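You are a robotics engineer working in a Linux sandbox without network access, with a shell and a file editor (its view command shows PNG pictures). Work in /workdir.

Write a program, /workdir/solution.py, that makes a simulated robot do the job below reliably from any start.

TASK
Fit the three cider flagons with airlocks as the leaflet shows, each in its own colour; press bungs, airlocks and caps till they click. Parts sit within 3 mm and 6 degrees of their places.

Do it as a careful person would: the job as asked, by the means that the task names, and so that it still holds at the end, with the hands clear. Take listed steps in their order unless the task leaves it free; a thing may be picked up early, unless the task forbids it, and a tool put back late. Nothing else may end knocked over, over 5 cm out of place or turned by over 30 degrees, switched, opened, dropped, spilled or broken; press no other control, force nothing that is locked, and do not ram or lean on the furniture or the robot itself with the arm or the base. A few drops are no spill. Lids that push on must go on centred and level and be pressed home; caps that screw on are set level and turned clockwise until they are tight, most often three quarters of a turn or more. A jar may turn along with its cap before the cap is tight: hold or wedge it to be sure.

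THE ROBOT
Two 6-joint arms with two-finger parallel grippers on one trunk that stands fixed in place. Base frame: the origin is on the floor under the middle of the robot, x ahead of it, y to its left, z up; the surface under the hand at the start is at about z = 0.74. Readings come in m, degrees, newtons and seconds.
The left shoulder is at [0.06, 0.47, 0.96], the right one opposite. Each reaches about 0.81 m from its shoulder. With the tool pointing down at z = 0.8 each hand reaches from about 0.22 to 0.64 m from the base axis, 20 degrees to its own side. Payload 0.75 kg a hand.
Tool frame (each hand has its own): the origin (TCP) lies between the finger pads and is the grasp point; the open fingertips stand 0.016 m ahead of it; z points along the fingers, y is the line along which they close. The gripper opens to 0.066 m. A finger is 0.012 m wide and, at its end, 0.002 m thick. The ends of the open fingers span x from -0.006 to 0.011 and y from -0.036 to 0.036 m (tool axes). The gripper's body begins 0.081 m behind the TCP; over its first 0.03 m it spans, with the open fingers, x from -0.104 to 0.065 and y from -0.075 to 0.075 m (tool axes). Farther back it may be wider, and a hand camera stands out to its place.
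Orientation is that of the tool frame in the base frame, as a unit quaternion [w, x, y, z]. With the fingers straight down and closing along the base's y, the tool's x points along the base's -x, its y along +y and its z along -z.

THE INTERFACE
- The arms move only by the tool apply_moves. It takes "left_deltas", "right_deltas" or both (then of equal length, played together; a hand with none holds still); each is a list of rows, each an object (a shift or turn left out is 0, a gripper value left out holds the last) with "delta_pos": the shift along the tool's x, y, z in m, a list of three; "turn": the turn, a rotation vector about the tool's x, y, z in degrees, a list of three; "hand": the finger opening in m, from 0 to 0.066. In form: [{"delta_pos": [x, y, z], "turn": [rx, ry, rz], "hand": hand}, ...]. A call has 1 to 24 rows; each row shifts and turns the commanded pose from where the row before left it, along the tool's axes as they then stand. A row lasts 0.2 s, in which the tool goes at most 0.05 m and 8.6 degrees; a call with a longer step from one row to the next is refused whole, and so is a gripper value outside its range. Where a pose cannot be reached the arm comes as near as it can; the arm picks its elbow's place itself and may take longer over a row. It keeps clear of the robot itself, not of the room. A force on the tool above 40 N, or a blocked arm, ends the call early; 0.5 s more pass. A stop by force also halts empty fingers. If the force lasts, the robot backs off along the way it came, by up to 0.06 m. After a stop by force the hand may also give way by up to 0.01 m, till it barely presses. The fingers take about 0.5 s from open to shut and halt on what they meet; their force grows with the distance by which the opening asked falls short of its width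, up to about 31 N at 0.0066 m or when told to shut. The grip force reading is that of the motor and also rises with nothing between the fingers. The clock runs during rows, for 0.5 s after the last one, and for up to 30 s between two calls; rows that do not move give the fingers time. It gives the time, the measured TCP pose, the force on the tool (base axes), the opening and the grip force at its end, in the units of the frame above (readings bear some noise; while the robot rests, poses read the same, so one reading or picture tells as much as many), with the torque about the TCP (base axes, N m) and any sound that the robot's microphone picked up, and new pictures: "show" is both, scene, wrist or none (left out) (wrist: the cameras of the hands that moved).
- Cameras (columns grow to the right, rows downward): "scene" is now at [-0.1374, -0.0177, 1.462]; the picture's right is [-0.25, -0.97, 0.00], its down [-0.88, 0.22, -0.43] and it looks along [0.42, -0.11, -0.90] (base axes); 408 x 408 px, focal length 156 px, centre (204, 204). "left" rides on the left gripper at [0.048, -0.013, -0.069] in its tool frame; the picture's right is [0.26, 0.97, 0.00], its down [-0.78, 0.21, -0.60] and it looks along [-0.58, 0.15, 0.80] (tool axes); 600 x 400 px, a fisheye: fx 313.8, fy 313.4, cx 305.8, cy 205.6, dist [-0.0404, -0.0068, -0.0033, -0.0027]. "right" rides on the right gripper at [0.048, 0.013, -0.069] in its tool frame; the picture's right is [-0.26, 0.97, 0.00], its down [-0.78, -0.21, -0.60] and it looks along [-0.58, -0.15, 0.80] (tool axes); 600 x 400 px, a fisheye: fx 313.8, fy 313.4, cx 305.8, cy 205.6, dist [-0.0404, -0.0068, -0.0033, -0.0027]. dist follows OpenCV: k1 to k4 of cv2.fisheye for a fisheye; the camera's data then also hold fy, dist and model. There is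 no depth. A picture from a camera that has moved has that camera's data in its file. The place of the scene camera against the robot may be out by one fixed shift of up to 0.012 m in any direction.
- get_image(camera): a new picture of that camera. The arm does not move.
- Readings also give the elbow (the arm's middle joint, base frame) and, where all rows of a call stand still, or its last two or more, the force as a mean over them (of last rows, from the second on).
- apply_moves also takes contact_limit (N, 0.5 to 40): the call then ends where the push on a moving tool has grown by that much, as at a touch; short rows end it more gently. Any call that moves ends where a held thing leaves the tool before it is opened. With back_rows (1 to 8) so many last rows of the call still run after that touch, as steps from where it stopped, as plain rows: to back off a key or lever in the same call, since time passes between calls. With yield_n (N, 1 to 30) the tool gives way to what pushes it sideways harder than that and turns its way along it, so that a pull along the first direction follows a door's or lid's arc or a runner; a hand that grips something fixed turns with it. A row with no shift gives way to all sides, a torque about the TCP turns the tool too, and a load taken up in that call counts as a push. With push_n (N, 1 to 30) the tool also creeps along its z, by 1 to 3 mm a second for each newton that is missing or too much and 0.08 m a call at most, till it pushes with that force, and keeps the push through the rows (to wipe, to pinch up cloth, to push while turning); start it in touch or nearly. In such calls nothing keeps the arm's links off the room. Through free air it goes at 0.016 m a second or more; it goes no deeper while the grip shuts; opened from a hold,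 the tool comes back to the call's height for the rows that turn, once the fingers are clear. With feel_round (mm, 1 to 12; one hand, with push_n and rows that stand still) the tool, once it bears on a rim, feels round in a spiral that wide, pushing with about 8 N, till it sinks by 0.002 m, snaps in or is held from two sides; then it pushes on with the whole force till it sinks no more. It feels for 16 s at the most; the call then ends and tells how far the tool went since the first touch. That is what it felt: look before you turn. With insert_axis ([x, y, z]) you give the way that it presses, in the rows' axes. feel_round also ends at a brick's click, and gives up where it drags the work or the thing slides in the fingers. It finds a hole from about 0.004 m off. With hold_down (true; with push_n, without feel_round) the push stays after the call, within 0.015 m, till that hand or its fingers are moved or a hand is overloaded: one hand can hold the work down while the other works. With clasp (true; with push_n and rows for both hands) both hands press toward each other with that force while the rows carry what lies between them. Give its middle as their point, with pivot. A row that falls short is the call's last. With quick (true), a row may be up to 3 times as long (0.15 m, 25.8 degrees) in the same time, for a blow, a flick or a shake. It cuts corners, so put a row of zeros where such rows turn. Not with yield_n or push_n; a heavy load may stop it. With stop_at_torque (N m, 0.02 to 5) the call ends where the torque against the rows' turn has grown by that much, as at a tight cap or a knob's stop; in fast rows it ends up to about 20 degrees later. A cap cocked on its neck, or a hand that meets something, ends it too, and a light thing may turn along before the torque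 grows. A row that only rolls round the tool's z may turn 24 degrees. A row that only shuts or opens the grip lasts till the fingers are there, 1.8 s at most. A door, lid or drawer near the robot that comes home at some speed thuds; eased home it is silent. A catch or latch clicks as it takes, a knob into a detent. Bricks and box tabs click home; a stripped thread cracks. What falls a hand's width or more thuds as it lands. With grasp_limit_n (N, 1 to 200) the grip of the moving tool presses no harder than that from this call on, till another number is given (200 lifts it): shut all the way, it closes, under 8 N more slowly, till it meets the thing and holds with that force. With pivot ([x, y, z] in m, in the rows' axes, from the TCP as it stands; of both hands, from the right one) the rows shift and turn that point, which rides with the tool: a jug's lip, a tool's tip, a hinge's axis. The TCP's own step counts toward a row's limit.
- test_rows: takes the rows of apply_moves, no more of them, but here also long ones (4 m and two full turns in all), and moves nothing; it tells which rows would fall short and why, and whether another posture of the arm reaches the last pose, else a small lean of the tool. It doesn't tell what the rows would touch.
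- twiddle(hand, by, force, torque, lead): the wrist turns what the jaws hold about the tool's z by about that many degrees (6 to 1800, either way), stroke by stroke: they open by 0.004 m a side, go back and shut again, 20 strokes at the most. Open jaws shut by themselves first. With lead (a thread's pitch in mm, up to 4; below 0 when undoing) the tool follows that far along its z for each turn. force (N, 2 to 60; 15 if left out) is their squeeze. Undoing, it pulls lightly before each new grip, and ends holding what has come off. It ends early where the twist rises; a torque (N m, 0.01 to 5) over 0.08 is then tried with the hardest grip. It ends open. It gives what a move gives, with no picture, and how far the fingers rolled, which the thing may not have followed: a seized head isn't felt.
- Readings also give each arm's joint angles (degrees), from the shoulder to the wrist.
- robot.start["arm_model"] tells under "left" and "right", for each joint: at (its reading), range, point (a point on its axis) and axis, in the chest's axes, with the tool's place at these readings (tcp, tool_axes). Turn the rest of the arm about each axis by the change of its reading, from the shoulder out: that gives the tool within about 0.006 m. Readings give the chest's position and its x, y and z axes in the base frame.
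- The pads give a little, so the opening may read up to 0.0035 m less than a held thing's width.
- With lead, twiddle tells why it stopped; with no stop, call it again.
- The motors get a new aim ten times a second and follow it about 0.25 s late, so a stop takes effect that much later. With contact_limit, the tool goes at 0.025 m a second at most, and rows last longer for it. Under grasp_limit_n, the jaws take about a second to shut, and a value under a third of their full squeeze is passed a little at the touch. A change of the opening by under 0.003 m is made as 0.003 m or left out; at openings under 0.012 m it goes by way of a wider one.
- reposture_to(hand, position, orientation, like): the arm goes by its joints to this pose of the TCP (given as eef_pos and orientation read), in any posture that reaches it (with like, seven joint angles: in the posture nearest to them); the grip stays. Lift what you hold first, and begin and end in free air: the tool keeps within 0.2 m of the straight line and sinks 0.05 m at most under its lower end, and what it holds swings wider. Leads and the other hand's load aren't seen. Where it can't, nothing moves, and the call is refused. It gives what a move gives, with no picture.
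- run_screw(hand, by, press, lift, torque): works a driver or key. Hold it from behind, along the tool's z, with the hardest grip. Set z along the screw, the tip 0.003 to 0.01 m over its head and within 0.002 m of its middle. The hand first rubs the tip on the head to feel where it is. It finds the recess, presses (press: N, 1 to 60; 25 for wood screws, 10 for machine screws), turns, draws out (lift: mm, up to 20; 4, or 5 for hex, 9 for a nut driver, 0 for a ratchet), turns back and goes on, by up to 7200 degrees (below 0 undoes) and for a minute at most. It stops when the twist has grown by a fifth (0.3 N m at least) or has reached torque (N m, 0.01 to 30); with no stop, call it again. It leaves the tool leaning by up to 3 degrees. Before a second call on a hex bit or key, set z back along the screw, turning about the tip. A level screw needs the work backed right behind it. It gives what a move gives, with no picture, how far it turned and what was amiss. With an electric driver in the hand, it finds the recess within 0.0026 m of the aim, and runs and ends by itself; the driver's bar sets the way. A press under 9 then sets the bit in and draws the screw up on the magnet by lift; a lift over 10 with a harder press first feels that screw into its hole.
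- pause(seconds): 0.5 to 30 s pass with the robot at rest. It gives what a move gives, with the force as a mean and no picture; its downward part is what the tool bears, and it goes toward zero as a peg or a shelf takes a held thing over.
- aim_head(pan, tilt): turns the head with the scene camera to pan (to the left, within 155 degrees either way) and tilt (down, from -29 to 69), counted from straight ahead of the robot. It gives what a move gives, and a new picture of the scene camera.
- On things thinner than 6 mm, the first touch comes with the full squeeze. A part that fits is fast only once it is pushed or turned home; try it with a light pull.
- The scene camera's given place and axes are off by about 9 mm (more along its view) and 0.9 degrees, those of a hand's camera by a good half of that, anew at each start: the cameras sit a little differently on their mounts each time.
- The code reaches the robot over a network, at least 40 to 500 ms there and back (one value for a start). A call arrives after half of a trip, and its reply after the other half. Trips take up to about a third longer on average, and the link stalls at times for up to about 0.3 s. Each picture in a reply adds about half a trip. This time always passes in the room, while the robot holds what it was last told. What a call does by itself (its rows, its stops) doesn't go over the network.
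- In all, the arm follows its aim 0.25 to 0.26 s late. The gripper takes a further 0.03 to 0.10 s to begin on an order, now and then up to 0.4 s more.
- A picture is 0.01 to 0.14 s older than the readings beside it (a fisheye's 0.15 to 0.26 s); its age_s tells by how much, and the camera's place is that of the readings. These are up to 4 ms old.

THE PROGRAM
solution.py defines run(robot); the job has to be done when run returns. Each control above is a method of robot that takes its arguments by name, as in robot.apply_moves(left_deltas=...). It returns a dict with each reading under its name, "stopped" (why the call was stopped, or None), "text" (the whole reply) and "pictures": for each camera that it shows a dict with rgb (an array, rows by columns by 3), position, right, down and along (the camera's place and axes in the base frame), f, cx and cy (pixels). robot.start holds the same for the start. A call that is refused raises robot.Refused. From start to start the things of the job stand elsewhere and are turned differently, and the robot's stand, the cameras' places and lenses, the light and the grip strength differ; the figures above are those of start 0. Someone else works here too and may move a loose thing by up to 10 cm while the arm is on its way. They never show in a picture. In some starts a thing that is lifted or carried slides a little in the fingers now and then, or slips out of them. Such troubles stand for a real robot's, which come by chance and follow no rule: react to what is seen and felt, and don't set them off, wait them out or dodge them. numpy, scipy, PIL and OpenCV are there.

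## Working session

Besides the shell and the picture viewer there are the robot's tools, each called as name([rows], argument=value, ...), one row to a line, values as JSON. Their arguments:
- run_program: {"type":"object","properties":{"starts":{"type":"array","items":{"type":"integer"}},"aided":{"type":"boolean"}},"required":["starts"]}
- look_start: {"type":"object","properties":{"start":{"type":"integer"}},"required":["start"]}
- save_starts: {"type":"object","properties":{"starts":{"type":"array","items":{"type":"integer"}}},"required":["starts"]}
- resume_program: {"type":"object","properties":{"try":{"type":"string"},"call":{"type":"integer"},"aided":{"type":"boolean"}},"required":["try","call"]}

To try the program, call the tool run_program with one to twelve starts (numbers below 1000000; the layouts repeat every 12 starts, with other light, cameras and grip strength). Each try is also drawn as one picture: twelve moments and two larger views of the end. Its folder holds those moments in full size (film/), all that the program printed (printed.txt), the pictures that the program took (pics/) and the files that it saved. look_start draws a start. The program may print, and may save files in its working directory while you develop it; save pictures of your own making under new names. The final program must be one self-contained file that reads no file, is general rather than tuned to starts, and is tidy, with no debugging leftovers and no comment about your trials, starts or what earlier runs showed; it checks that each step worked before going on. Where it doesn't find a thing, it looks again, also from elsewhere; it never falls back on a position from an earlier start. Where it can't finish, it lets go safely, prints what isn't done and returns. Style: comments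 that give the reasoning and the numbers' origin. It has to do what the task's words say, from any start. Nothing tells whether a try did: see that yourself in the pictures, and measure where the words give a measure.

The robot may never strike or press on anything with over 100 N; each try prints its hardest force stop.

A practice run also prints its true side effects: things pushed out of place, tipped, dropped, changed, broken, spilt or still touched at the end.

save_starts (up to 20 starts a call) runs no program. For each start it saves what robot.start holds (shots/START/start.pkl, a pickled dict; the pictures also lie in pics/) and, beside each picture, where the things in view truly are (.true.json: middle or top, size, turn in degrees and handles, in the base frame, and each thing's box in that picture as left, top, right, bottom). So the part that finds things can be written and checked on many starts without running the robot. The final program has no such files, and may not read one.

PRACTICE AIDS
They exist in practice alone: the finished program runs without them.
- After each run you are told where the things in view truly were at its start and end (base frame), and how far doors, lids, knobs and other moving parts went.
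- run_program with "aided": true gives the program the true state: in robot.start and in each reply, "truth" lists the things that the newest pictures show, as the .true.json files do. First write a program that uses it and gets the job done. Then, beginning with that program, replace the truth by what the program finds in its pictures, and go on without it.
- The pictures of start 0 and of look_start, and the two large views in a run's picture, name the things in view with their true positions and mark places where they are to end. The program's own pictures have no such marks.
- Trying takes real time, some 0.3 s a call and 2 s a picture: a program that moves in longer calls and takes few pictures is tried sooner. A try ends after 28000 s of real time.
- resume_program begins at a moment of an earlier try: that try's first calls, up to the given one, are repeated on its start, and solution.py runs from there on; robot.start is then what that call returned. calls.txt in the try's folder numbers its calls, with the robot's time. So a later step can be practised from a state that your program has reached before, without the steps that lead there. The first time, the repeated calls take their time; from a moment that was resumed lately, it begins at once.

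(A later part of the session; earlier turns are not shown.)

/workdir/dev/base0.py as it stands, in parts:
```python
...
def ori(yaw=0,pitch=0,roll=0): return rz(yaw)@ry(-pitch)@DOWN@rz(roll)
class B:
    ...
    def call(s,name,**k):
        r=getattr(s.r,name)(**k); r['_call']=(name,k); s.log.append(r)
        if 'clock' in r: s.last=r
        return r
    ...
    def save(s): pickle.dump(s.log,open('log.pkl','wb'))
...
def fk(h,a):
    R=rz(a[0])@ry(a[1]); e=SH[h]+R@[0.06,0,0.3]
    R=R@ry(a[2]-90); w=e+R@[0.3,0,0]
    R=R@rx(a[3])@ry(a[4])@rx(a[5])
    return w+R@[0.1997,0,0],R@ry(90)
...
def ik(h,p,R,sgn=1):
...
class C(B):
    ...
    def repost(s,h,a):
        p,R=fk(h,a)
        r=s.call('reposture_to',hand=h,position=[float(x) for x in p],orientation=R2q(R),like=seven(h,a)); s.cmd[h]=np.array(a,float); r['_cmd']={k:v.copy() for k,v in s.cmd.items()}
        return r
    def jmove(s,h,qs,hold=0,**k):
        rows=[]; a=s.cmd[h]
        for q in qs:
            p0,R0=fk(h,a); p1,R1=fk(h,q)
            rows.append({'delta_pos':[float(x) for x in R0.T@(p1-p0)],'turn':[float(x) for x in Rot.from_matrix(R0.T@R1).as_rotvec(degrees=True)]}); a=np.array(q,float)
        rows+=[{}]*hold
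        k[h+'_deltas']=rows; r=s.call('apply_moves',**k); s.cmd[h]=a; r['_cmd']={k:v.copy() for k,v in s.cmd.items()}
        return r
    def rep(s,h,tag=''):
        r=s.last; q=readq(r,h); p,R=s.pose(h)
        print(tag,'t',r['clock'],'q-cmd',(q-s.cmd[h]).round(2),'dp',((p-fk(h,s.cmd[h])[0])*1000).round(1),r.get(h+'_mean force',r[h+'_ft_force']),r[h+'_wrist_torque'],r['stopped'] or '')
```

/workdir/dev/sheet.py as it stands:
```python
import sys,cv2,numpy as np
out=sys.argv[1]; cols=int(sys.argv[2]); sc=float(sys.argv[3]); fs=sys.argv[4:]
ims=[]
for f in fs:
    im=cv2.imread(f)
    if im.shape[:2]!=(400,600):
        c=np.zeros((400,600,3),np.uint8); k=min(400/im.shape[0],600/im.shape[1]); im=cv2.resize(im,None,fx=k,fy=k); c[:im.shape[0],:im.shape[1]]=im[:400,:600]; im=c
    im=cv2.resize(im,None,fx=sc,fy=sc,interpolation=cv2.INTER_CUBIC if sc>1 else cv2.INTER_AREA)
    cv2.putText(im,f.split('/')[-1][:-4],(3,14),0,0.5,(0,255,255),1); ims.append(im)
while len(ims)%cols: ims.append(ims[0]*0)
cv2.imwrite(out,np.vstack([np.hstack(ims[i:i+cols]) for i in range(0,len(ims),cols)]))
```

View /workdir/v/a.png

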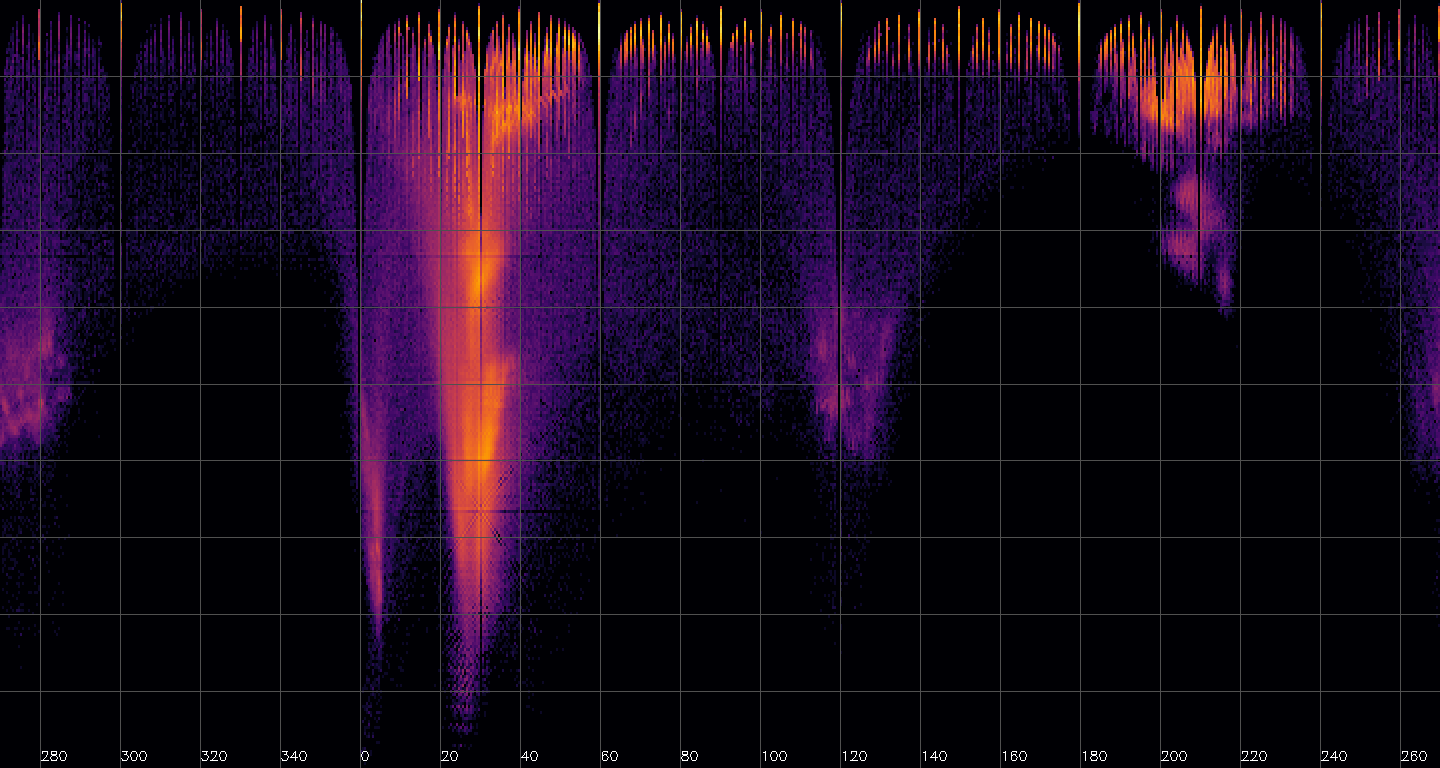

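```bash
cd /workdir; cat > dev/vis0.py <<'EOF'
import numpy as np, cv2
from scipy.spatial.transform import Rotation as Rot
MM=0.001
def unit(v): return v/np.linalg.norm(v,axis=-1,keepdims=True)
def frame_of(axis):
    a=unit(np.asarray(axis,float)); h=np.array([1.,0,0]) if abs(a[0])<0.8 else np.array([0,1.,0])
    x=unit(h-a*(h@a)); return np.column_stack([x,np.cross(a,x),a])
def ramp(x,a,b): return np.clip((x-a)/(b-a),0,1)
class View:
    def __init__(s,pic):
        s.rgb=pic['rgb'].astype(np.float32)/255
        R=np.array([pic['right'],pic['down'],pic['along']],float).T
        s.R=Rot.from_matrix(R).as_matrix(); s.t=np.array(pic['position'],float)
        s.f=np.array([pic['f'],pic.get('fy',pic['f'])]); s.c=np.array([pic['cx'],pic['cy']]); s.k=pic.get('dist')
        s.smooth=cv2.GaussianBlur(s.rgb,(0,0),0.6)
        hsv=cv2.cvtColor(cv2.GaussianBlur(s.rgb,(0,0),0.8),cv2.COLOR_RGB2HSV); h,sat,val=hsv[...,0],hsv[...,1],hsv[...,2]
        def band(mid,full,none): return ramp(np.abs((h-mid+180)%360-180),none,full)
        lit=ramp(val*sat,0.025,0.05)
        s.m={'red':band(-2,11,17)*ramp(sat,0.25,0.42)*lit,'green':band(125,25,40)*ramp(sat,0.17,0.3)*lit,
             'purple':band(277,22,35)*ramp(sat,0.17,0.3)*lit,'brown':band(26,12,20)*ramp(sat,0.2,0.35)}
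        s.val=val; s.sat=sat
    def bend(s,th):
        q=th*th; k=s.k; return th*(1+q*(k[0]+q*(k[1]+q*(k[2]+q*k[3]))))
    def project(s,P):
        X=(P-s.t)@s.R; r=np.hypot(X[...,0],X[...,1])+1e-12
        th=np.minimum(np.arctan2(r,X[...,2]),1.35)
        d=np.tan(th) if s.k is None else s.bend(th)
        return s.c+s.f*X[...,:2]*(d/r)[...,None]
    def rays(s,uv):
        x=(np.asarray(uv,float)-s.c)/s.f; d=np.linalg.norm(x,axis=-1)+1e-12
        if s.k is None: th=np.arctan(d)
        else:
            th=d.copy()
            for _ in range(8): th=np.minimum(th*d/s.bend(th),1.35)
        return np.concatenate([x*(np.sin(th)/d)[...,None],np.cos(th)[...,None]],-1)@s.R.T
    def sample(s,im,uv):
        uv=uv.astype(np.float32); return cv2.remap(im,uv[...,0],uv[...,1],cv2.INTER_LINEAR,borderMode=cv2.BORDER_REPLICATE)
    def inside(s,uv,m=3):
        h,w=s.val.shape
        return (uv[...,0]>m)&(uv[...,0]<w-1-m)&(uv[...,1]>m)&(uv[...,1]<h-1-m)&(np.linalg.norm((uv-s.c)/s.f,axis=-1)<0.96)
class Solid:
    def __init__(s,profile,creases=()):
        s.v=np.array(profile,float)*MM; s.creases=creases
        s.a,s.b=s.v,np.roll(s.v,-1,0); d=s.b-s.a
        s.n=unit(np.c_[d[:,1],-d[:,0]]); s.real=(s.a[:,0]>0)|(s.b[:,0]>0)
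    def cast(s,eye,d):
        a,b,n=s.a[s.real],s.b[s.real],s.n[s.real]
        flat=np.abs(n[:,0])<1e-6
        best=np.full(len(d),np.inf)
        dz=np.where(np.abs(d[:,2:])<1e-9,1e-9,d[:,2:])
        dd=(d[:,:2]**2).sum(1)[:,None]; ed=(d[:,:2]@eye[:2])[:,None]; ee=eye[:2]@eye[:2]
        if flat.any():
            t=(a[flat,1]-eye[2])/dz; r2=ee+2*t*ed+t*t*dd
            ok=(t>0)&((r2-a[flat,0]**2)*(r2-b[flat,0]**2)<=0)
            best=np.where(ok,t,np.inf).min(1)
        a,b=a[~flat],b[~flat]; k=(b[:,0]-a[:,0])/(b[:,1]-a[:,1]); r0=a[:,0]+k*(eye[2]-a[:,1])
        A=dd-(k*dz)**2; B=ed-r0*k*dz; disc=B*B-A*(ee-r0*r0); root=np.sqrt(np.maximum(disc,0)); A=np.where(np.abs(A)<1e-12,1e-12,A)
        for t in ((-B-root)/A,(-B+root)/A):
            z=eye[2]+t*dz; ok=(disc>0)&(t>0)&((z-a[:,1])*(z-b[:,1])<=0)
            best=np.minimum(best,np.where(ok,t,np.inf).min(1))
        return best
    def outline(s,eye,step):
        rho=max(np.hypot(eye[0],eye[1]),1e-6); phi0=np.arctan2(eye[1],eye[0]); out=[]
        for i,(r,z) in enumerate(s.v):
            if r<=0: continue
            n0,n1=s.n[i-1],s.n[i]; convex=n0[0]*n1[1]-n0[1]*n1[0]>0
            m=int(np.clip(2*np.pi*r/step,10,72)); ph=phi0+(np.arange(m)+.5)*2*np.pi/m
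            f0,f1=(n[0]*(rho*np.cos(ph-phi0)-r)+n[1]*(eye[2]-z)>0 for n in (n0,n1))
            rim=(f0!=f1)&convex; ph_keep=rim|(f0&f1&(i in s.creases)); ph=ph[ph_keep]; n=unit(n0+n1)
            out.append(np.c_[ph,np.tile([r,z,0,0,1,n[0],n[1]],(len(ph),1)),rim[ph_keep],np.full(len(ph),i),np.zeros(len(ph))])
        for i in np.flatnonzero(s.real&(np.abs(s.n[:,0])>1e-6)):
            a,b,n=s.a[i],s.b[i],s.n[i]; c=(a[0]-n[1]*(eye[2]-a[1])/n[0])/rho
            if abs(c)>=1 or n[0]<0: continue
            m=int(np.clip(np.linalg.norm(b-a)/step+.5,0,20))
            for sg in (-1,1):
                for u in (np.arange(m)+.5)/max(m,1):
                    out.append([[phi0+sg*np.arccos(c),*(a+u*(b-a)),*unit(b-a),0,*n,1,i,u]])
        o=np.concatenate(out); c,sn=np.cos(o[:,0]),np.sin(o[:,0])
        P=np.c_[o[:,1]*c,o[:,1]*sn,o[:,2]]; T=np.c_[o[:,3]*c-o[:,5]*sn,o[:,3]*sn+o[:,5]*c,o[:,4]]; N=np.c_[o[:,6]*c,o[:,6]*sn,o[:,7]]
        ray=P+N*0.15*MM-eye; dist=np.linalg.norm(ray,axis=1); hit=s.cast(eye,ray/dist[:,None])
        seen=hit>dist-0.3*MM
        return P[seen],T[seen],N[seen],((o[:,8]>0)&np.isinf(hit))[seen],o[seen][:,[0,9,10]]
def find_edges(view,uv,nrm,reach,gate=None):
    """gate: per-point membership image name or None"""
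    ks=np.arange(-reach-3,reach+3.01,0.5); line=uv[:,None]+ks[None,:,None]*nrm[:,None]
    col=view.sample(view.smooth,line)
    g=np.linalg.norm(col[:,2:]-col[:,:-2],axis=2)[:,5:-5]; k=ks[6:-6]
    score=g.copy()
    if gate is not None:
        im,use=gate; m=view.sample(im,line); gt=np.clip(m[:,2:-10]-m[:,10:-2],0,1)
        score=np.where(use[:,None],np.sqrt(g*0.05)*(gt>0.4)*gt,g)
    peak=np.zeros_like(g,bool); peak[:,1:-1]=(g[:,1:-1]>=g[:,:-2])&(g[:,1:-1]>=g[:,2:])
    score=score*peak*np.exp(-0.5*(k/(0.7*reach))**2)
    j=np.clip(score.argmax(1),1,len(k)-2); i=np.arange(len(uv))
    l,c,r=g[i,j-1],g[i,j],g[i,j+1]
    off=k[j]+0.25*(l-r)/np.minimum(l-2*c+r,-1e-6)
    ok=(score[i,j]>0)&(c>0.018)
    return np.where(ok,off,0),ok,c
def measure(view,solid,colour,pos,axis,reach,others=()):
    F=frame_of(axis); eye=F.T@(view.t-pos); dist=np.linalg.norm(eye)
    P,T,N,sil,tag=solid.outline(eye,2.5*dist/view.f[0])
    W=P@F.T+pos; uv=view.project(W); e=1e-4
    tan=unit(view.project(W+e*T@F.T)-uv+1e-12); nrm=np.c_[tan[:,1],-tan[:,0]]
    nrm*=np.where(((view.project(W+e*N@F.T)-uv)*nrm).sum(1)<0,-1,1)[:,None]
    keep=view.inside(uv)
    for so,p,a in others:
        G=frame_of(a); ray=W-view.t; d=np.linalg.norm(ray,axis=1)
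        keep&=so.cast(G.T@(view.t-p),ray/d[:,None]@G)>d-0.5*MM
    W,uv,nrm,sil,tag=W[keep],uv[keep],nrm[keep],sil[keep],tag[keep]
    if len(W)==0: return None
    off,ok,g=find_edges(view,uv,nrm,reach,(view.m[colour],sil) if colour in view.m else None)
    for sg in (-3,3):
        q=(uv+nrm*(off[:,None]+sg))[None]
        ok&=~((view.sample(view.val,q)[0]<0.27)&(view.sample(view.sat,q)[0]<0.3))
    G=np.stack([((view.project(W+e*np.eye(3)[k])-uv)*nrm).sum(1)/e for k in range(3)],1)
    return dict(W=W,uv=uv,nrm=nrm,sil=sil,tag=tag,off=off,ok=ok,g=g,G=G,F=F)
def fit(view,solid,colour,pos,axis,sp=0.02,sa=0.05,reaches=(12,8,5,3,2,2),others=()):
    p0=np.array(pos,float); a0=unit(np.array(axis,float)); pos=p0.copy(); axis=a0.copy()
    for reach in reaches:
        m=measure(view,solid,colour,pos,axis,reach,others)
        if m is None or m['ok'].sum()<8: return None
        F=m['F']; J=np.c_[m['G'],np.cross(m['W']-pos,m['G'])@F[:,:2]]
        pr=np.diag([sp**-2]*3+[sa**-2]*2); x0=np.r_[p0-pos,np.cross(axis,a0)@F[:,:2]]; x=np.zeros(5)
        for sc in (reach,reach/2,max(reach/4,0.5)):
            r=m['off']-J@x; w=m['ok']/(1+(r/sc)**2)**2*np.where(m['sil'],1,0.5)/0.7**2
            H=J.T@(J*w[:,None]); x=np.linalg.solve(H+pr,J.T@(w*m['off'])+pr@x0)
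        pos=pos+x[:3]; axis=Rot.from_rotvec(F[:,:2]@x[3:]).apply(axis)
    r=m['off']-J@x; good=m['ok']&(np.abs(r)<1)
    return dict(pos=pos,axis=axis,H=H,m=m,good=good,q=good[m['sil']].mean() if m['sil'].any() else 0,rms=np.sqrt(np.mean(r[good]**2)) if good.any() else 9,n=good.sum())
def draw(im,m,good=None,s=1,o=(0,0)):
    for i in range(len(m['uv'])):
        u=(m['uv'][i]-o+0.5)*s-0.5
        c=(0,255,255) if (m['ok'][i] if good is None else good[i]) else (255,0,0)
        if not m['sil'][i] and c[1]: c=(255,255,0)
        cv2.circle(im,tuple(int(round(x*16)) for x in u),16 if s>1.5 else 8,c,-1,cv2.LINE_AA,4)
EOF
cat > dev/t1.py <<'EOF'
import sys,pickle; sys.path.insert(0,'dev')
from vis0 import *
np.set_printoptions(precision=2,suppress=True,linewidth=170)
S={'ring':Solid([(19,-6),(28,-6),(28,6),(19,6)],(2,3)),
'bung':Solid([(4.7,-13),(10,-13),(11.5,-11),(11.5,3),(18,3),(18,13),(6,13),(4.7,11.5)],(5,)),
'cap':Solid([(0,-11.5),(20.3,-11.5),(20.3,10.5),(19.3,11.5),(0,11.5)],(3,)),
'bell':Solid([(0,-21.5),(11,-21.5),(11,19.5),(9,21.5),(0,21.5)],(3,)),
'airlock':Solid([(0,-35),(3.7,-35),(4.7,-34),(4.7,-17),(8.2,-17),(8.2,-12),(17,-4),(17,1),(0,1)],()),}
def things(r):
    for t in r['truth']:
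        k=t['name'].split()[-1]
        if k in S:
            y=np.radians(t['yaw'])
            yield k,t['name'].split()[0],np.array(t['centre']),(np.array([0,0,1.]) if k!='airlock' else np.array([np.sin(y),-np.cos(y),0])),t
if __name__=='__main__':
  out=[]
  for run in ('004','006'):
    L=pickle.load(open(f'runs/{run}_start0/log.pkl','rb'))
    for r in L[1:]:
        for h,pic in (r.get('pictures') or {}).items():
            v=View(pic)
            for k,c,p,a,t in things(r):
                if np.linalg.norm(p-v.t)<0.17 and v.inside(v.project(p),30):
                    if k=='airlock':
                        fs=[fit(v,S[k],c,p,Rot.from_euler('z',y,degrees=True).apply(a),sa=0.2,reaches=(25,16,12,8,5,3,2,2)) for y in (0,90,180,270)]
                        j=np.argmax([f['q'] if f else 0 for f in fs]); f=fs[j]; print('j',j)
                    else: f=fit(v,S[k],c,p,a,reaches=(25,16,12,8,5,3,2,2))
                    if not f: continue
                    print(k,c,(f['pos']-p)*1000,f['axis'],round(f['q'],2),round(f['rms'],2))
                    u=v.project(f['pos']); w=int(0.04/np.linalg.norm(p-v.t)*314*(1 if k=='airlock' else 0.8)); o=(u-w).astype(int)
                    im=cv2.copyMakeBorder(pic['rgb'][...,::-1],300,300,300,300,0)[o[1]+300:o[1]+300+2*w,o[0]+300:o[0]+300+2*w]
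                    im=cv2.resize(im,(360,360),interpolation=cv2.INTER_CUBIC); draw(im,f['m'],f['good'],180/w,o); out.append(im)
  while len(out)%5: out.append(out[0]*0)
  cv2.imwrite('v/a.png',np.vstack([np.hstack(out[i:i+5]) for i in range(0,len(out),5)]))
EOF
python3 dev/t1.py
```

```text
j 3
airlock green [-0.64  1.14 -0.25] [ 0.94  0.35 -0.02] 0.77 0.43
j 3
airlock green [-0.69  3.03 -0.1 ] [ 0.94  0.34 -0.02] 0.7 0.45
cap red [-1.69 -0.81  4.78] [-0.06  0.07  1.  ] 0.89 0.46
cap red [-1.85  1.55  3.89] [-0.06  0.06  1.  ] 0.92 0.44
bell float [-1.02  0.76  3.83] [-0.03  0.04  1.  ] 1.0 0.27
bell float [-1.57  2.62  2.81] [-0.03  0.04  1.  ] 0.94 0.33
cap red [ 0.75 -0.7   1.66] [-0.05  0.09  0.99] 0.51 0.38
bell float [-0.11  4.81  3.63] [-0.03  0.03  1.  ] 0.99 0.3
ring purple [-2.21  4.49  1.4 ] [-0.11 -0.03  0.99] 0.74 0.42
bell float [ 26.11 -35.99 -45.43] [0.1  0.14 0.98] 0.21 0.42
bell float [-1.29  6.79  3.13] [-0.03  0.03  1.  ] 0.96 0.25
ring purple [-3.52  6.64  0.71] [-0.07  0.    1.  ] 0.64 0.39
cap green [-2.4   4.61  2.59] [-0.    0.07  1.  ] 0.84 0.47
cap green [-4.12  6.23  2.95] [-0.09  0.04  1.  ] 0.73 0.47
bung purple [ 0.84  0.98 -1.07] [ 0.03 -0.03  1.  ] 0.97 0.33
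bung purple [ 2.08 -0.09 -1.35] [ 0.03 -0.03  1.  ] 0.93 0.42
bung purple [-14.76  -3.76   4.35] [ 0.01 -0.01  1.  ] 0.01 0.41
bung purple [-6.74 -8.94  2.43] [-0.06  0.03  1.  ] 0.12 0.43
bung purple [-29.66  -7.12  10.83] [-0.22 -0.07  0.97] 0.09 0.5
j 3
airlock green [ 4.17 -1.62 -4.89] [ 0.94  0.34 -0.03] 0.78 0.52
j 2
airlock green [ 3.83 -0.01 -1.61] [ 0.94  0.34 -0.04] 0.74 0.42
bell float [-3.74  0.84  7.79] [-0.03  0.07  1.  ] 0.84 0.28
j 2
airlock green [-4.5   0.94  1.59] [ 0.92  0.39 -0.03] 0.57 0.39
j 2
airlock green [-4.03 -8.16  0.65] [ 0.7   0.72 -0.04] 0.51 0.37
```

View /workdir/v/a.png

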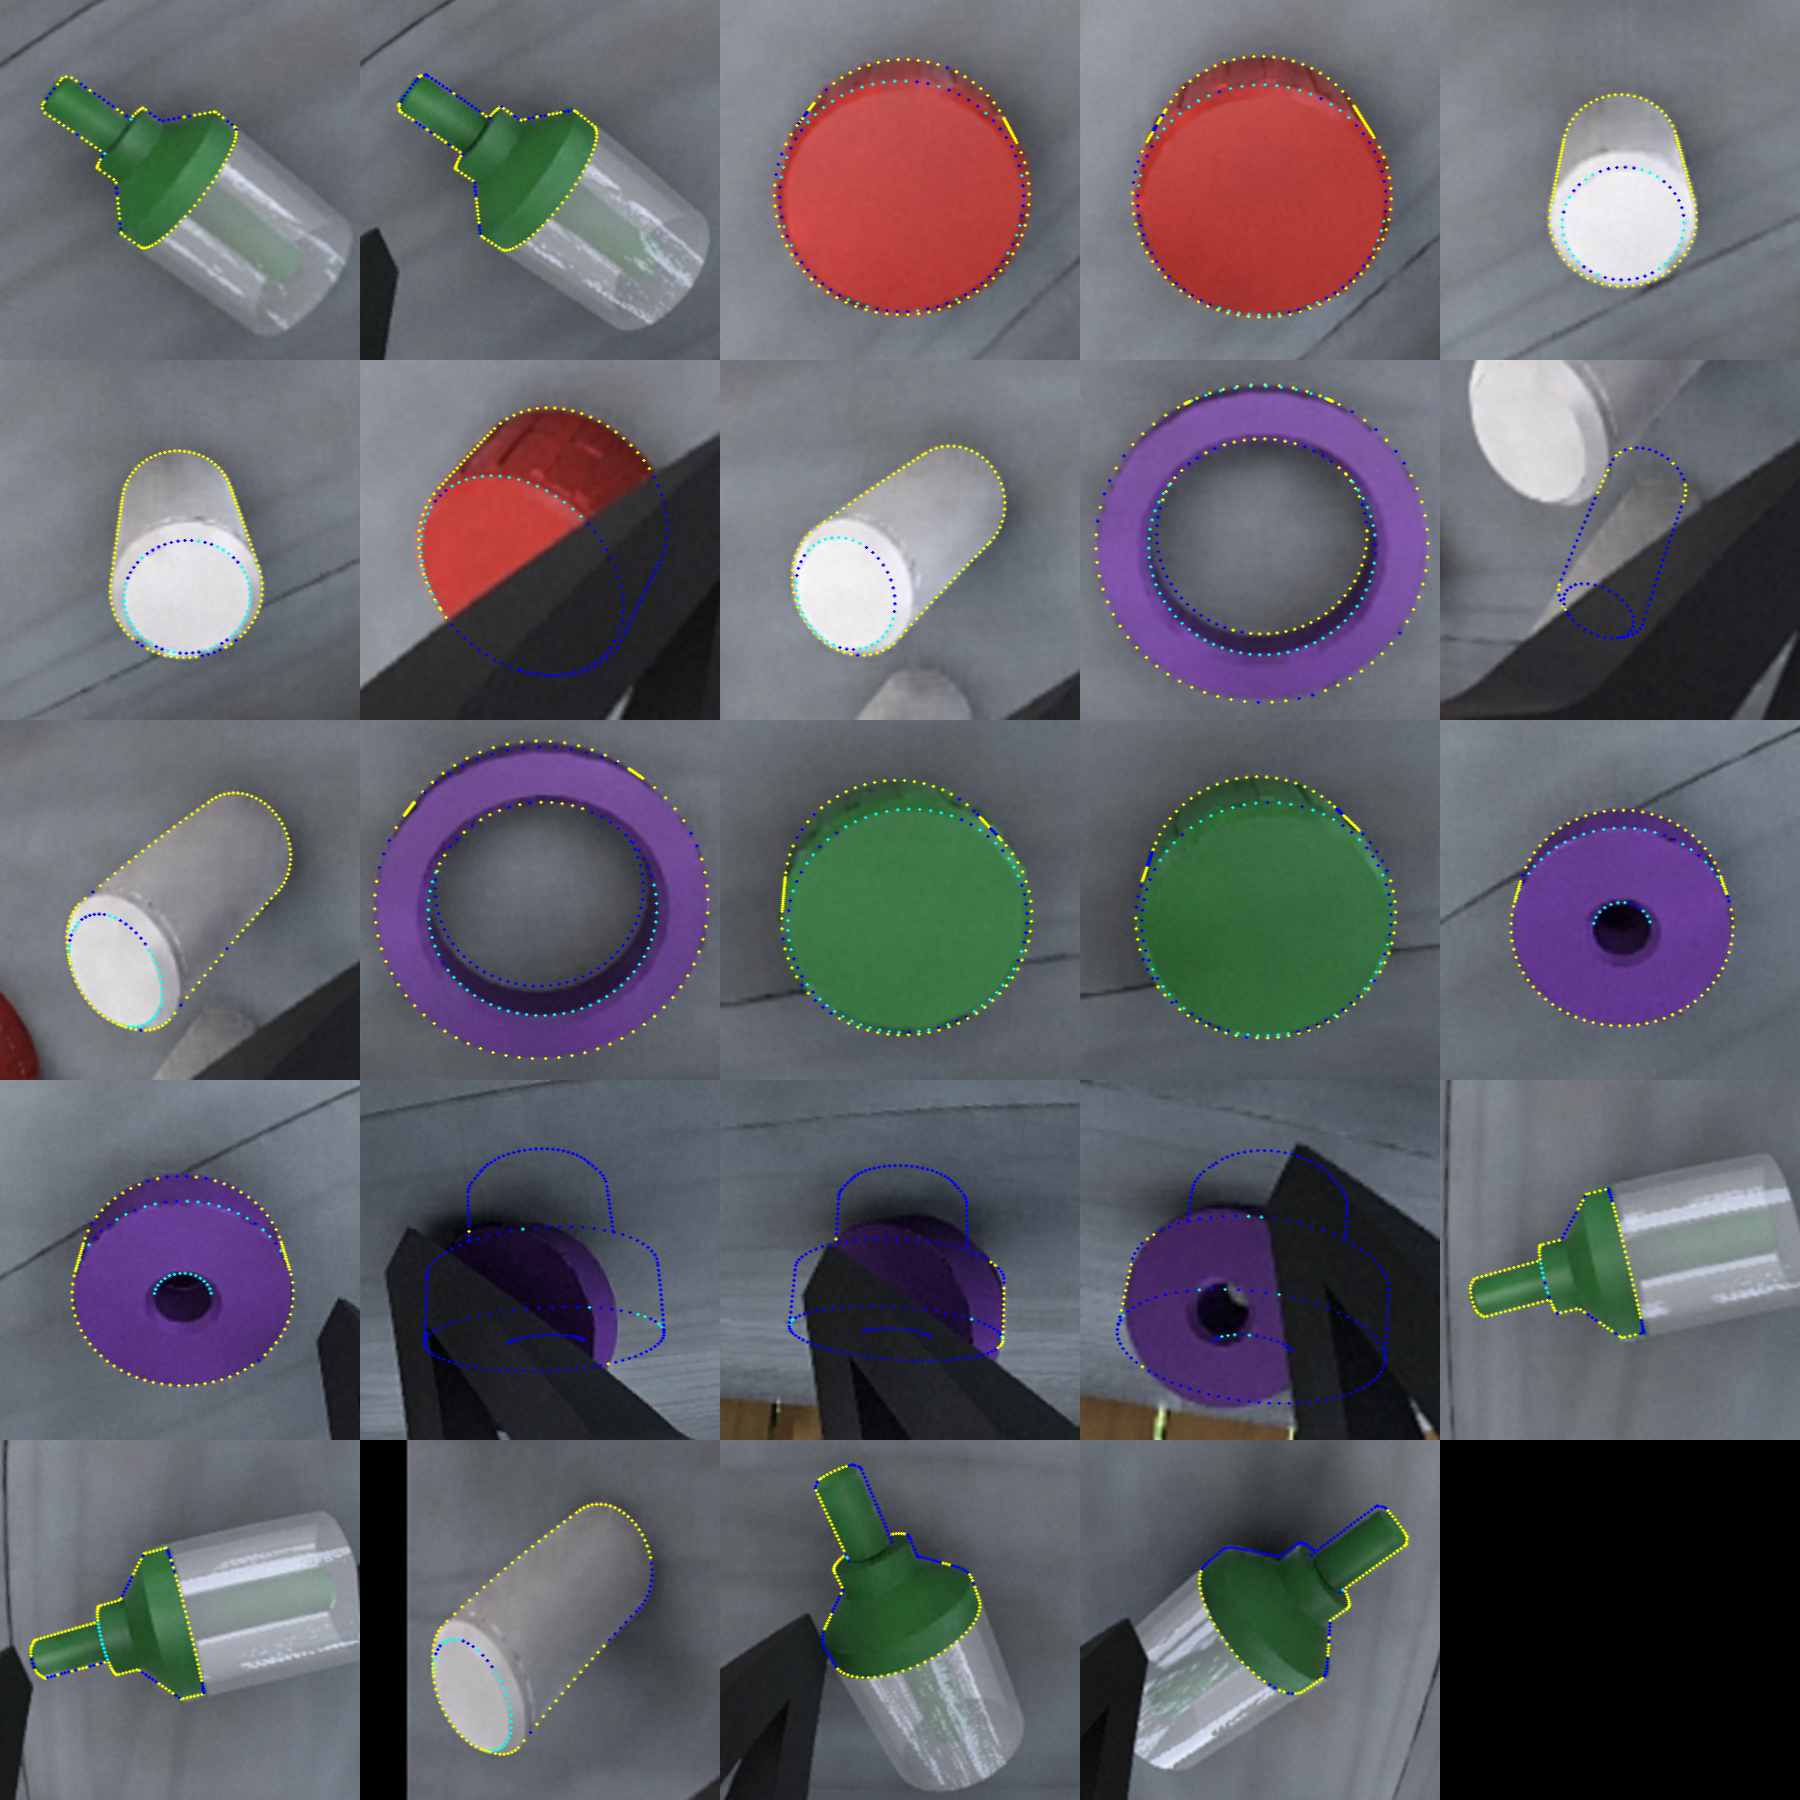

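```bash
cd /workdir; cat >> dev/base0.py <<'EOF'
class D(C):
    def to(b,h,p,R,pic=None,sgn=1,lin=False):
        a=ik(h,p,R,sgn); a0=b.cmd[h]
        assert np.isfinite(a).all(),(p,)
        p0,R0=fk(h,a0)
        n=int(max(2,np.abs(a-a0).max()/5,np.linalg.norm(np.array(p)-p0)/0.025)+1)
        qs=[a0+(a-a0)*(i+1)/n for i in range(n)]
        for i in range(0,n,20): b.jmove(h,qs[i:i+20],2)
        b.rep(h,str(a.round(0)))
        if pic: b.call('get_image',camera=pic)
    def width(b,h,w,**k):
        return b.call('apply_moves',**{h+'_deltas':[{'hand':w},{},{}]},**k)
EOF
cat dev/base0.py > solution.py; cat >> solution.py <<'EOF'
def run(robot):
    b=D(robot)
    h='right'
    b.repost('left',ik('left',[0.40,0.3,1.05],ori(-20,20)));b.rep('left')
    b.repost(h,ik(h,[0.36,-0.40,1.0],ori(10,0)));b.rep(h)
    for w in (0.066,0.05,0.034,0.02,0.0,0.066):
        b.width(h,w); b.call('get_image',camera=h); print(b.last['right_width'])
    for p,o in [([0.36,-0.41,0.93],ori(10,25)),([0.38,-0.41,0.925],ori(10,40)),([0.38,-0.41,0.98],ori(10,20)),([0.38,-0.30,0.98],ori(28,20)),([0.38,-0.30,0.925],ori(28,40)),([0.39,-0.2,0.93],ori(39,35)),([0.39,-0.2,1.0],ori(39,10)),([0.5,-0.1,0.95],ori(39,20)),([0.5,-0.07,0.86],ori(42,20)),([0.49,-0.065,0.80],ori(43,25)),([0.49,-0.065,0.80],ori(43,40)),([0.5,-0.1,1.0],ori(39,20)),([0.4,-0.3,1.12],ori(26,0)),([0.3,-0.3,1.12],ori(35,-10))]:
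        b.to(h,p,o,h)
    # the left gripper, lying level under the right camera
    b.to(h,[0.33,-0.45,1.1],ori(0,0))
    b.repost('left',ik('left',[0.56,-0.10,0.93],ori(-48.7,90),-1));b.rep('left')
    b.to(h,[0.43,-0.08,1.12],ori(46,15))
    for roll in (0,45,90,135,170):
        b.to('left',[0.56,-0.10,0.93],ori(-48.7,90,roll),h,-1)
    b.save()
EOF
```

```text
(no output)
```

run_program(starts=[12], aided=true)

```text
start 12: the program ran to its end; ended at 74 s after 55 calls; force stops 0; side effects: none; picture: runs/007_start12/film.png
truly, at the start (base frame, m): red neck ring middle [0.33, -0.066, 0.746], turned 128.0 degrees; float bell middle [0.3, -0.524, 0.761], turned 119.0 degrees; green neck ring middle [0.528, 0.039, 0.746], turned -149.0 degrees; float bell middle [0.256, -0.506, 0.761], turned -14.0 degrees; purple neck ring middle [0.263, -0.424, 0.746], turned -10.0 degrees; float bell middle [0.516, -0.701, 0.761], turned 3.0 degrees; red bung middle [0.499, -0.054, 0.753], turned -123.0 degrees; red airlock middle [0.528, -0.306, 0.757], turned -53.0 degrees; red dust cap middle [0.292, -0.618, 0.751], turned -7.0 degrees; green bung middle [0.569, -0.221, 0.753], turned 10.0 degrees; green airlock middle [0.514, -0.599, 0.757], turned -160.0 degrees; green dust cap middle [0.592, -0.408, 0.751], turned -29.0 degrees; purple bung middle [0.34, 0.169, 0.753], turned 45.0 degrees; purple airlock middle [0.46, -0.725, 0.757], turned -94.0 degrees; purple dust cap middle [0.298, -0.172, 0.751], turned -130.0 degrees; flagon carrier middle [0.4, -0.3, 0.81], turned -90.0 degrees
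truly, at the end (base frame, m): red neck ring middle [0.33, -0.066, 0.746], turned 128.0 degrees; float bell middle [0.3, -0.524, 0.761], turned 119.0 degrees; green neck ring middle [0.528, 0.039, 0.746], turned -149.0 degrees; float bell middle [0.256, -0.506, 0.761], turned -14.0 degrees; purple neck ring middle [0.263, -0.424, 0.746], turned -10.0 degrees; float bell middle [0.516, -0.701, 0.761], turned 3.0 degrees; red bung middle [0.468, 0.006, 0.753], turned -111.0 degrees; red airlock middle [0.528, -0.306, 0.757], turned -53.0 degrees; red dust cap middle [0.292, -0.618, 0.751], turned -7.0 degrees; green bung middle [0.569, -0.221, 0.753], turned 10.0 degrees; green airlock middle [0.514, -0.599, 0.757], turned -160.0 degrees; green dust cap middle [0.592, -0.408, 0.751], turned -29.0 degrees; purple bung middle [0.34, 0.169, 0.753], turned 45.0 degrees; purple airlock middle [0.46, -0.725, 0.757], turned -94.0 degrees; purple dust cap middle [0.298, -0.172, 0.751], turned -130.0 degrees; flagon carrier middle [0.4, -0.3, 0.81], turned -90.0 degrees
.07  1.78 -0.47 -0.31  0.7   0.53] dp [ -0.3  -0.8 -10. ] [8.65, 5.32, -2.07] [-0.19, 0.24, 0.05] 
[ 39.   0. 123.  -1.  21.   1.] t 28.9 q-cmd [-0.2   0.43  0.48 -0.38  0.1   0.3 ] dp [-1.7 -3.8 -6.6] [-6.93, -6.03, -0.73] [0.22, -0.13, 0.03] 
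[39.  7. 93. -0. 70.  0.] t 32.1 q-cmd [-0.02  0.02  0.98 -0.04 -0.4   0.17] dp [-2.5 -2.6 -5.4] [-8.68, -7.04, -3.7] [0.1, -0.24, 0.04] 
[40. 32. 67. -0. 61.  1.] t 34.8 q-cmd [-0.1   0.47  0.63 -0.13  0.49  0.14] dp [-2.2 -4.1 -8.7] [-10.76, -9.71, -1.57] [-0.14, 0.23, 0.05] 
[42. 41. 68. -0. 51.  0.] t 36.8 q-cmd [-0.21  0.45 -0.28 -0.16  0.33  0.32] dp [ 1.4 -2.9 -3.3] [2.51, 1.87, 3.9] [-0.23, 0.17, 0.0] 
[43. 43. 78. -0. 34.  1.] t 38.8 q-cmd [-0.03  0.47 -0.71 -0.45  0.85  0.29] dp [ 0.8 -1.4 -1.9] [2.75, 1.93, 3.75] [-0.12, 0.23, 0.03] 
[43. 40. 92. -2.  8.  2.] t 41.2 q-cmd [-0.06  2.93 -0.34 -0.9   0.41  0.93] dp [ -5.8  -6.4 -28.8] [9.68, 8.81, -6.56] [-0.18, 0.18, 0.04] 
[40. 31. 58. -0. 70.  1.] t 45.1 q-cmd [ 0.1   3.13  0.36 -0.06  0.11 -0.08] dp [ -0.6   0.2 -33.4] [-0.38, 0.17, -6.09] [0.07, -0.16, -0.01] 
[ 27.   5.  72.   0. 103.   1.] t 48.5 q-cmd [ 0.23  2.17 -0.15 -0.2  -0.22 -0.07] dp [  5.9   3.7 -13.9] [11.75, 6.5, 5.76] [0.06, -0.25, -0.03] 
[ 35.  -5.  85.   0. 110.   0.] t 50.8 q-cmd [-0.08  1.74 -0.05  0.05 -0.19  0.11] dp [ 4.5  2.6 -8.9] [8.68, 4.74, 3.77] [0.16, -0.23, 0.01] 
[  4. -16. 100.   0.  97.   4.] t 53.4 q-cmd [ 0.16  1.71 -0.22 -0.2   0.21 -0.04] dp [ 3.8  0.6 -7.1] [9.56, 0.92, 5.45] [-0.07, 0.3, 0.01] 
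 t 56.0 q-cmd [ 0.16  0.52  0.85  0.33  0.53 -0.32] dp [ -0.2   3.  -14.5] [-11.7, 13.8, 4.3] [0.21, 0.21, 0.01] 
[ 47.  35.  27.  -0. 103.   1.] t 60.2 q-cmd [-0.06  0.99 -0.54 -0.05  0.65  0.29] dp [ 1.7 -0.3 -6.7] [-13.2, -14.12, -11.07] [0.23, -0.11, 0.02] 
[-49.  59.  57.  -0. -26.   0.] t 61.9 q-cmd [ 0.16  0.62  0.45  0.33  0.33 -0.32] dp [ -0.2   2.2 -13.4] [-8.09, 9.19, 4.17] [0.14, 0.17, 0.0] 
[-49.  59.  57.  -0. -26.  45.] t 65.1 q-cmd [ 0.06  0.72  0.45 -0.07  0.23  0.08] dp [ -0.8   1.8 -13.5] [-3.34, 4.8, 3.08] [0.23, 0.15, -0.06] 
[-49.  59.  57.  -0. -26.  90.] t 68.1 q-cmd [ 0.06  0.72  0.45 -0.17  0.03  0.08] dp [ -1.    1.6 -13.4] [-2.45, 3.45, 2.85] [0.13, 0.08, 0.0] 
[-49.  59.  57.  -0. -26. 135.] t 71.4 q-cmd [ 0.06  0.82  0.35  0.13  0.13 -0.22] dp [ -1.1   1.1 -13.7] [-7.16, 7.67, 2.81] [-0.12, -0.06, -0.02] 
[-49.  59.  57.  -0. -26. 170.] t 74.0 q-cmd [0.06 0.82 0.35 0.03 0.33 0.18] dp [ -1.1   1.1 -14.4] [-4.23, 5.68, 2.81] [0.21, 0.16, -0.06]
```

```bash
cd /workdir; python3 dev/sheet.py v/a.png 3 1 $(ls runs/007_start12/pics/*.png | tail -n +6 | head -12); python3 dev/sheet.py v/b.png 3 1 $(ls runs/007_start12/pics/*.png | tail -n +18)
```

```text
(no output)
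```

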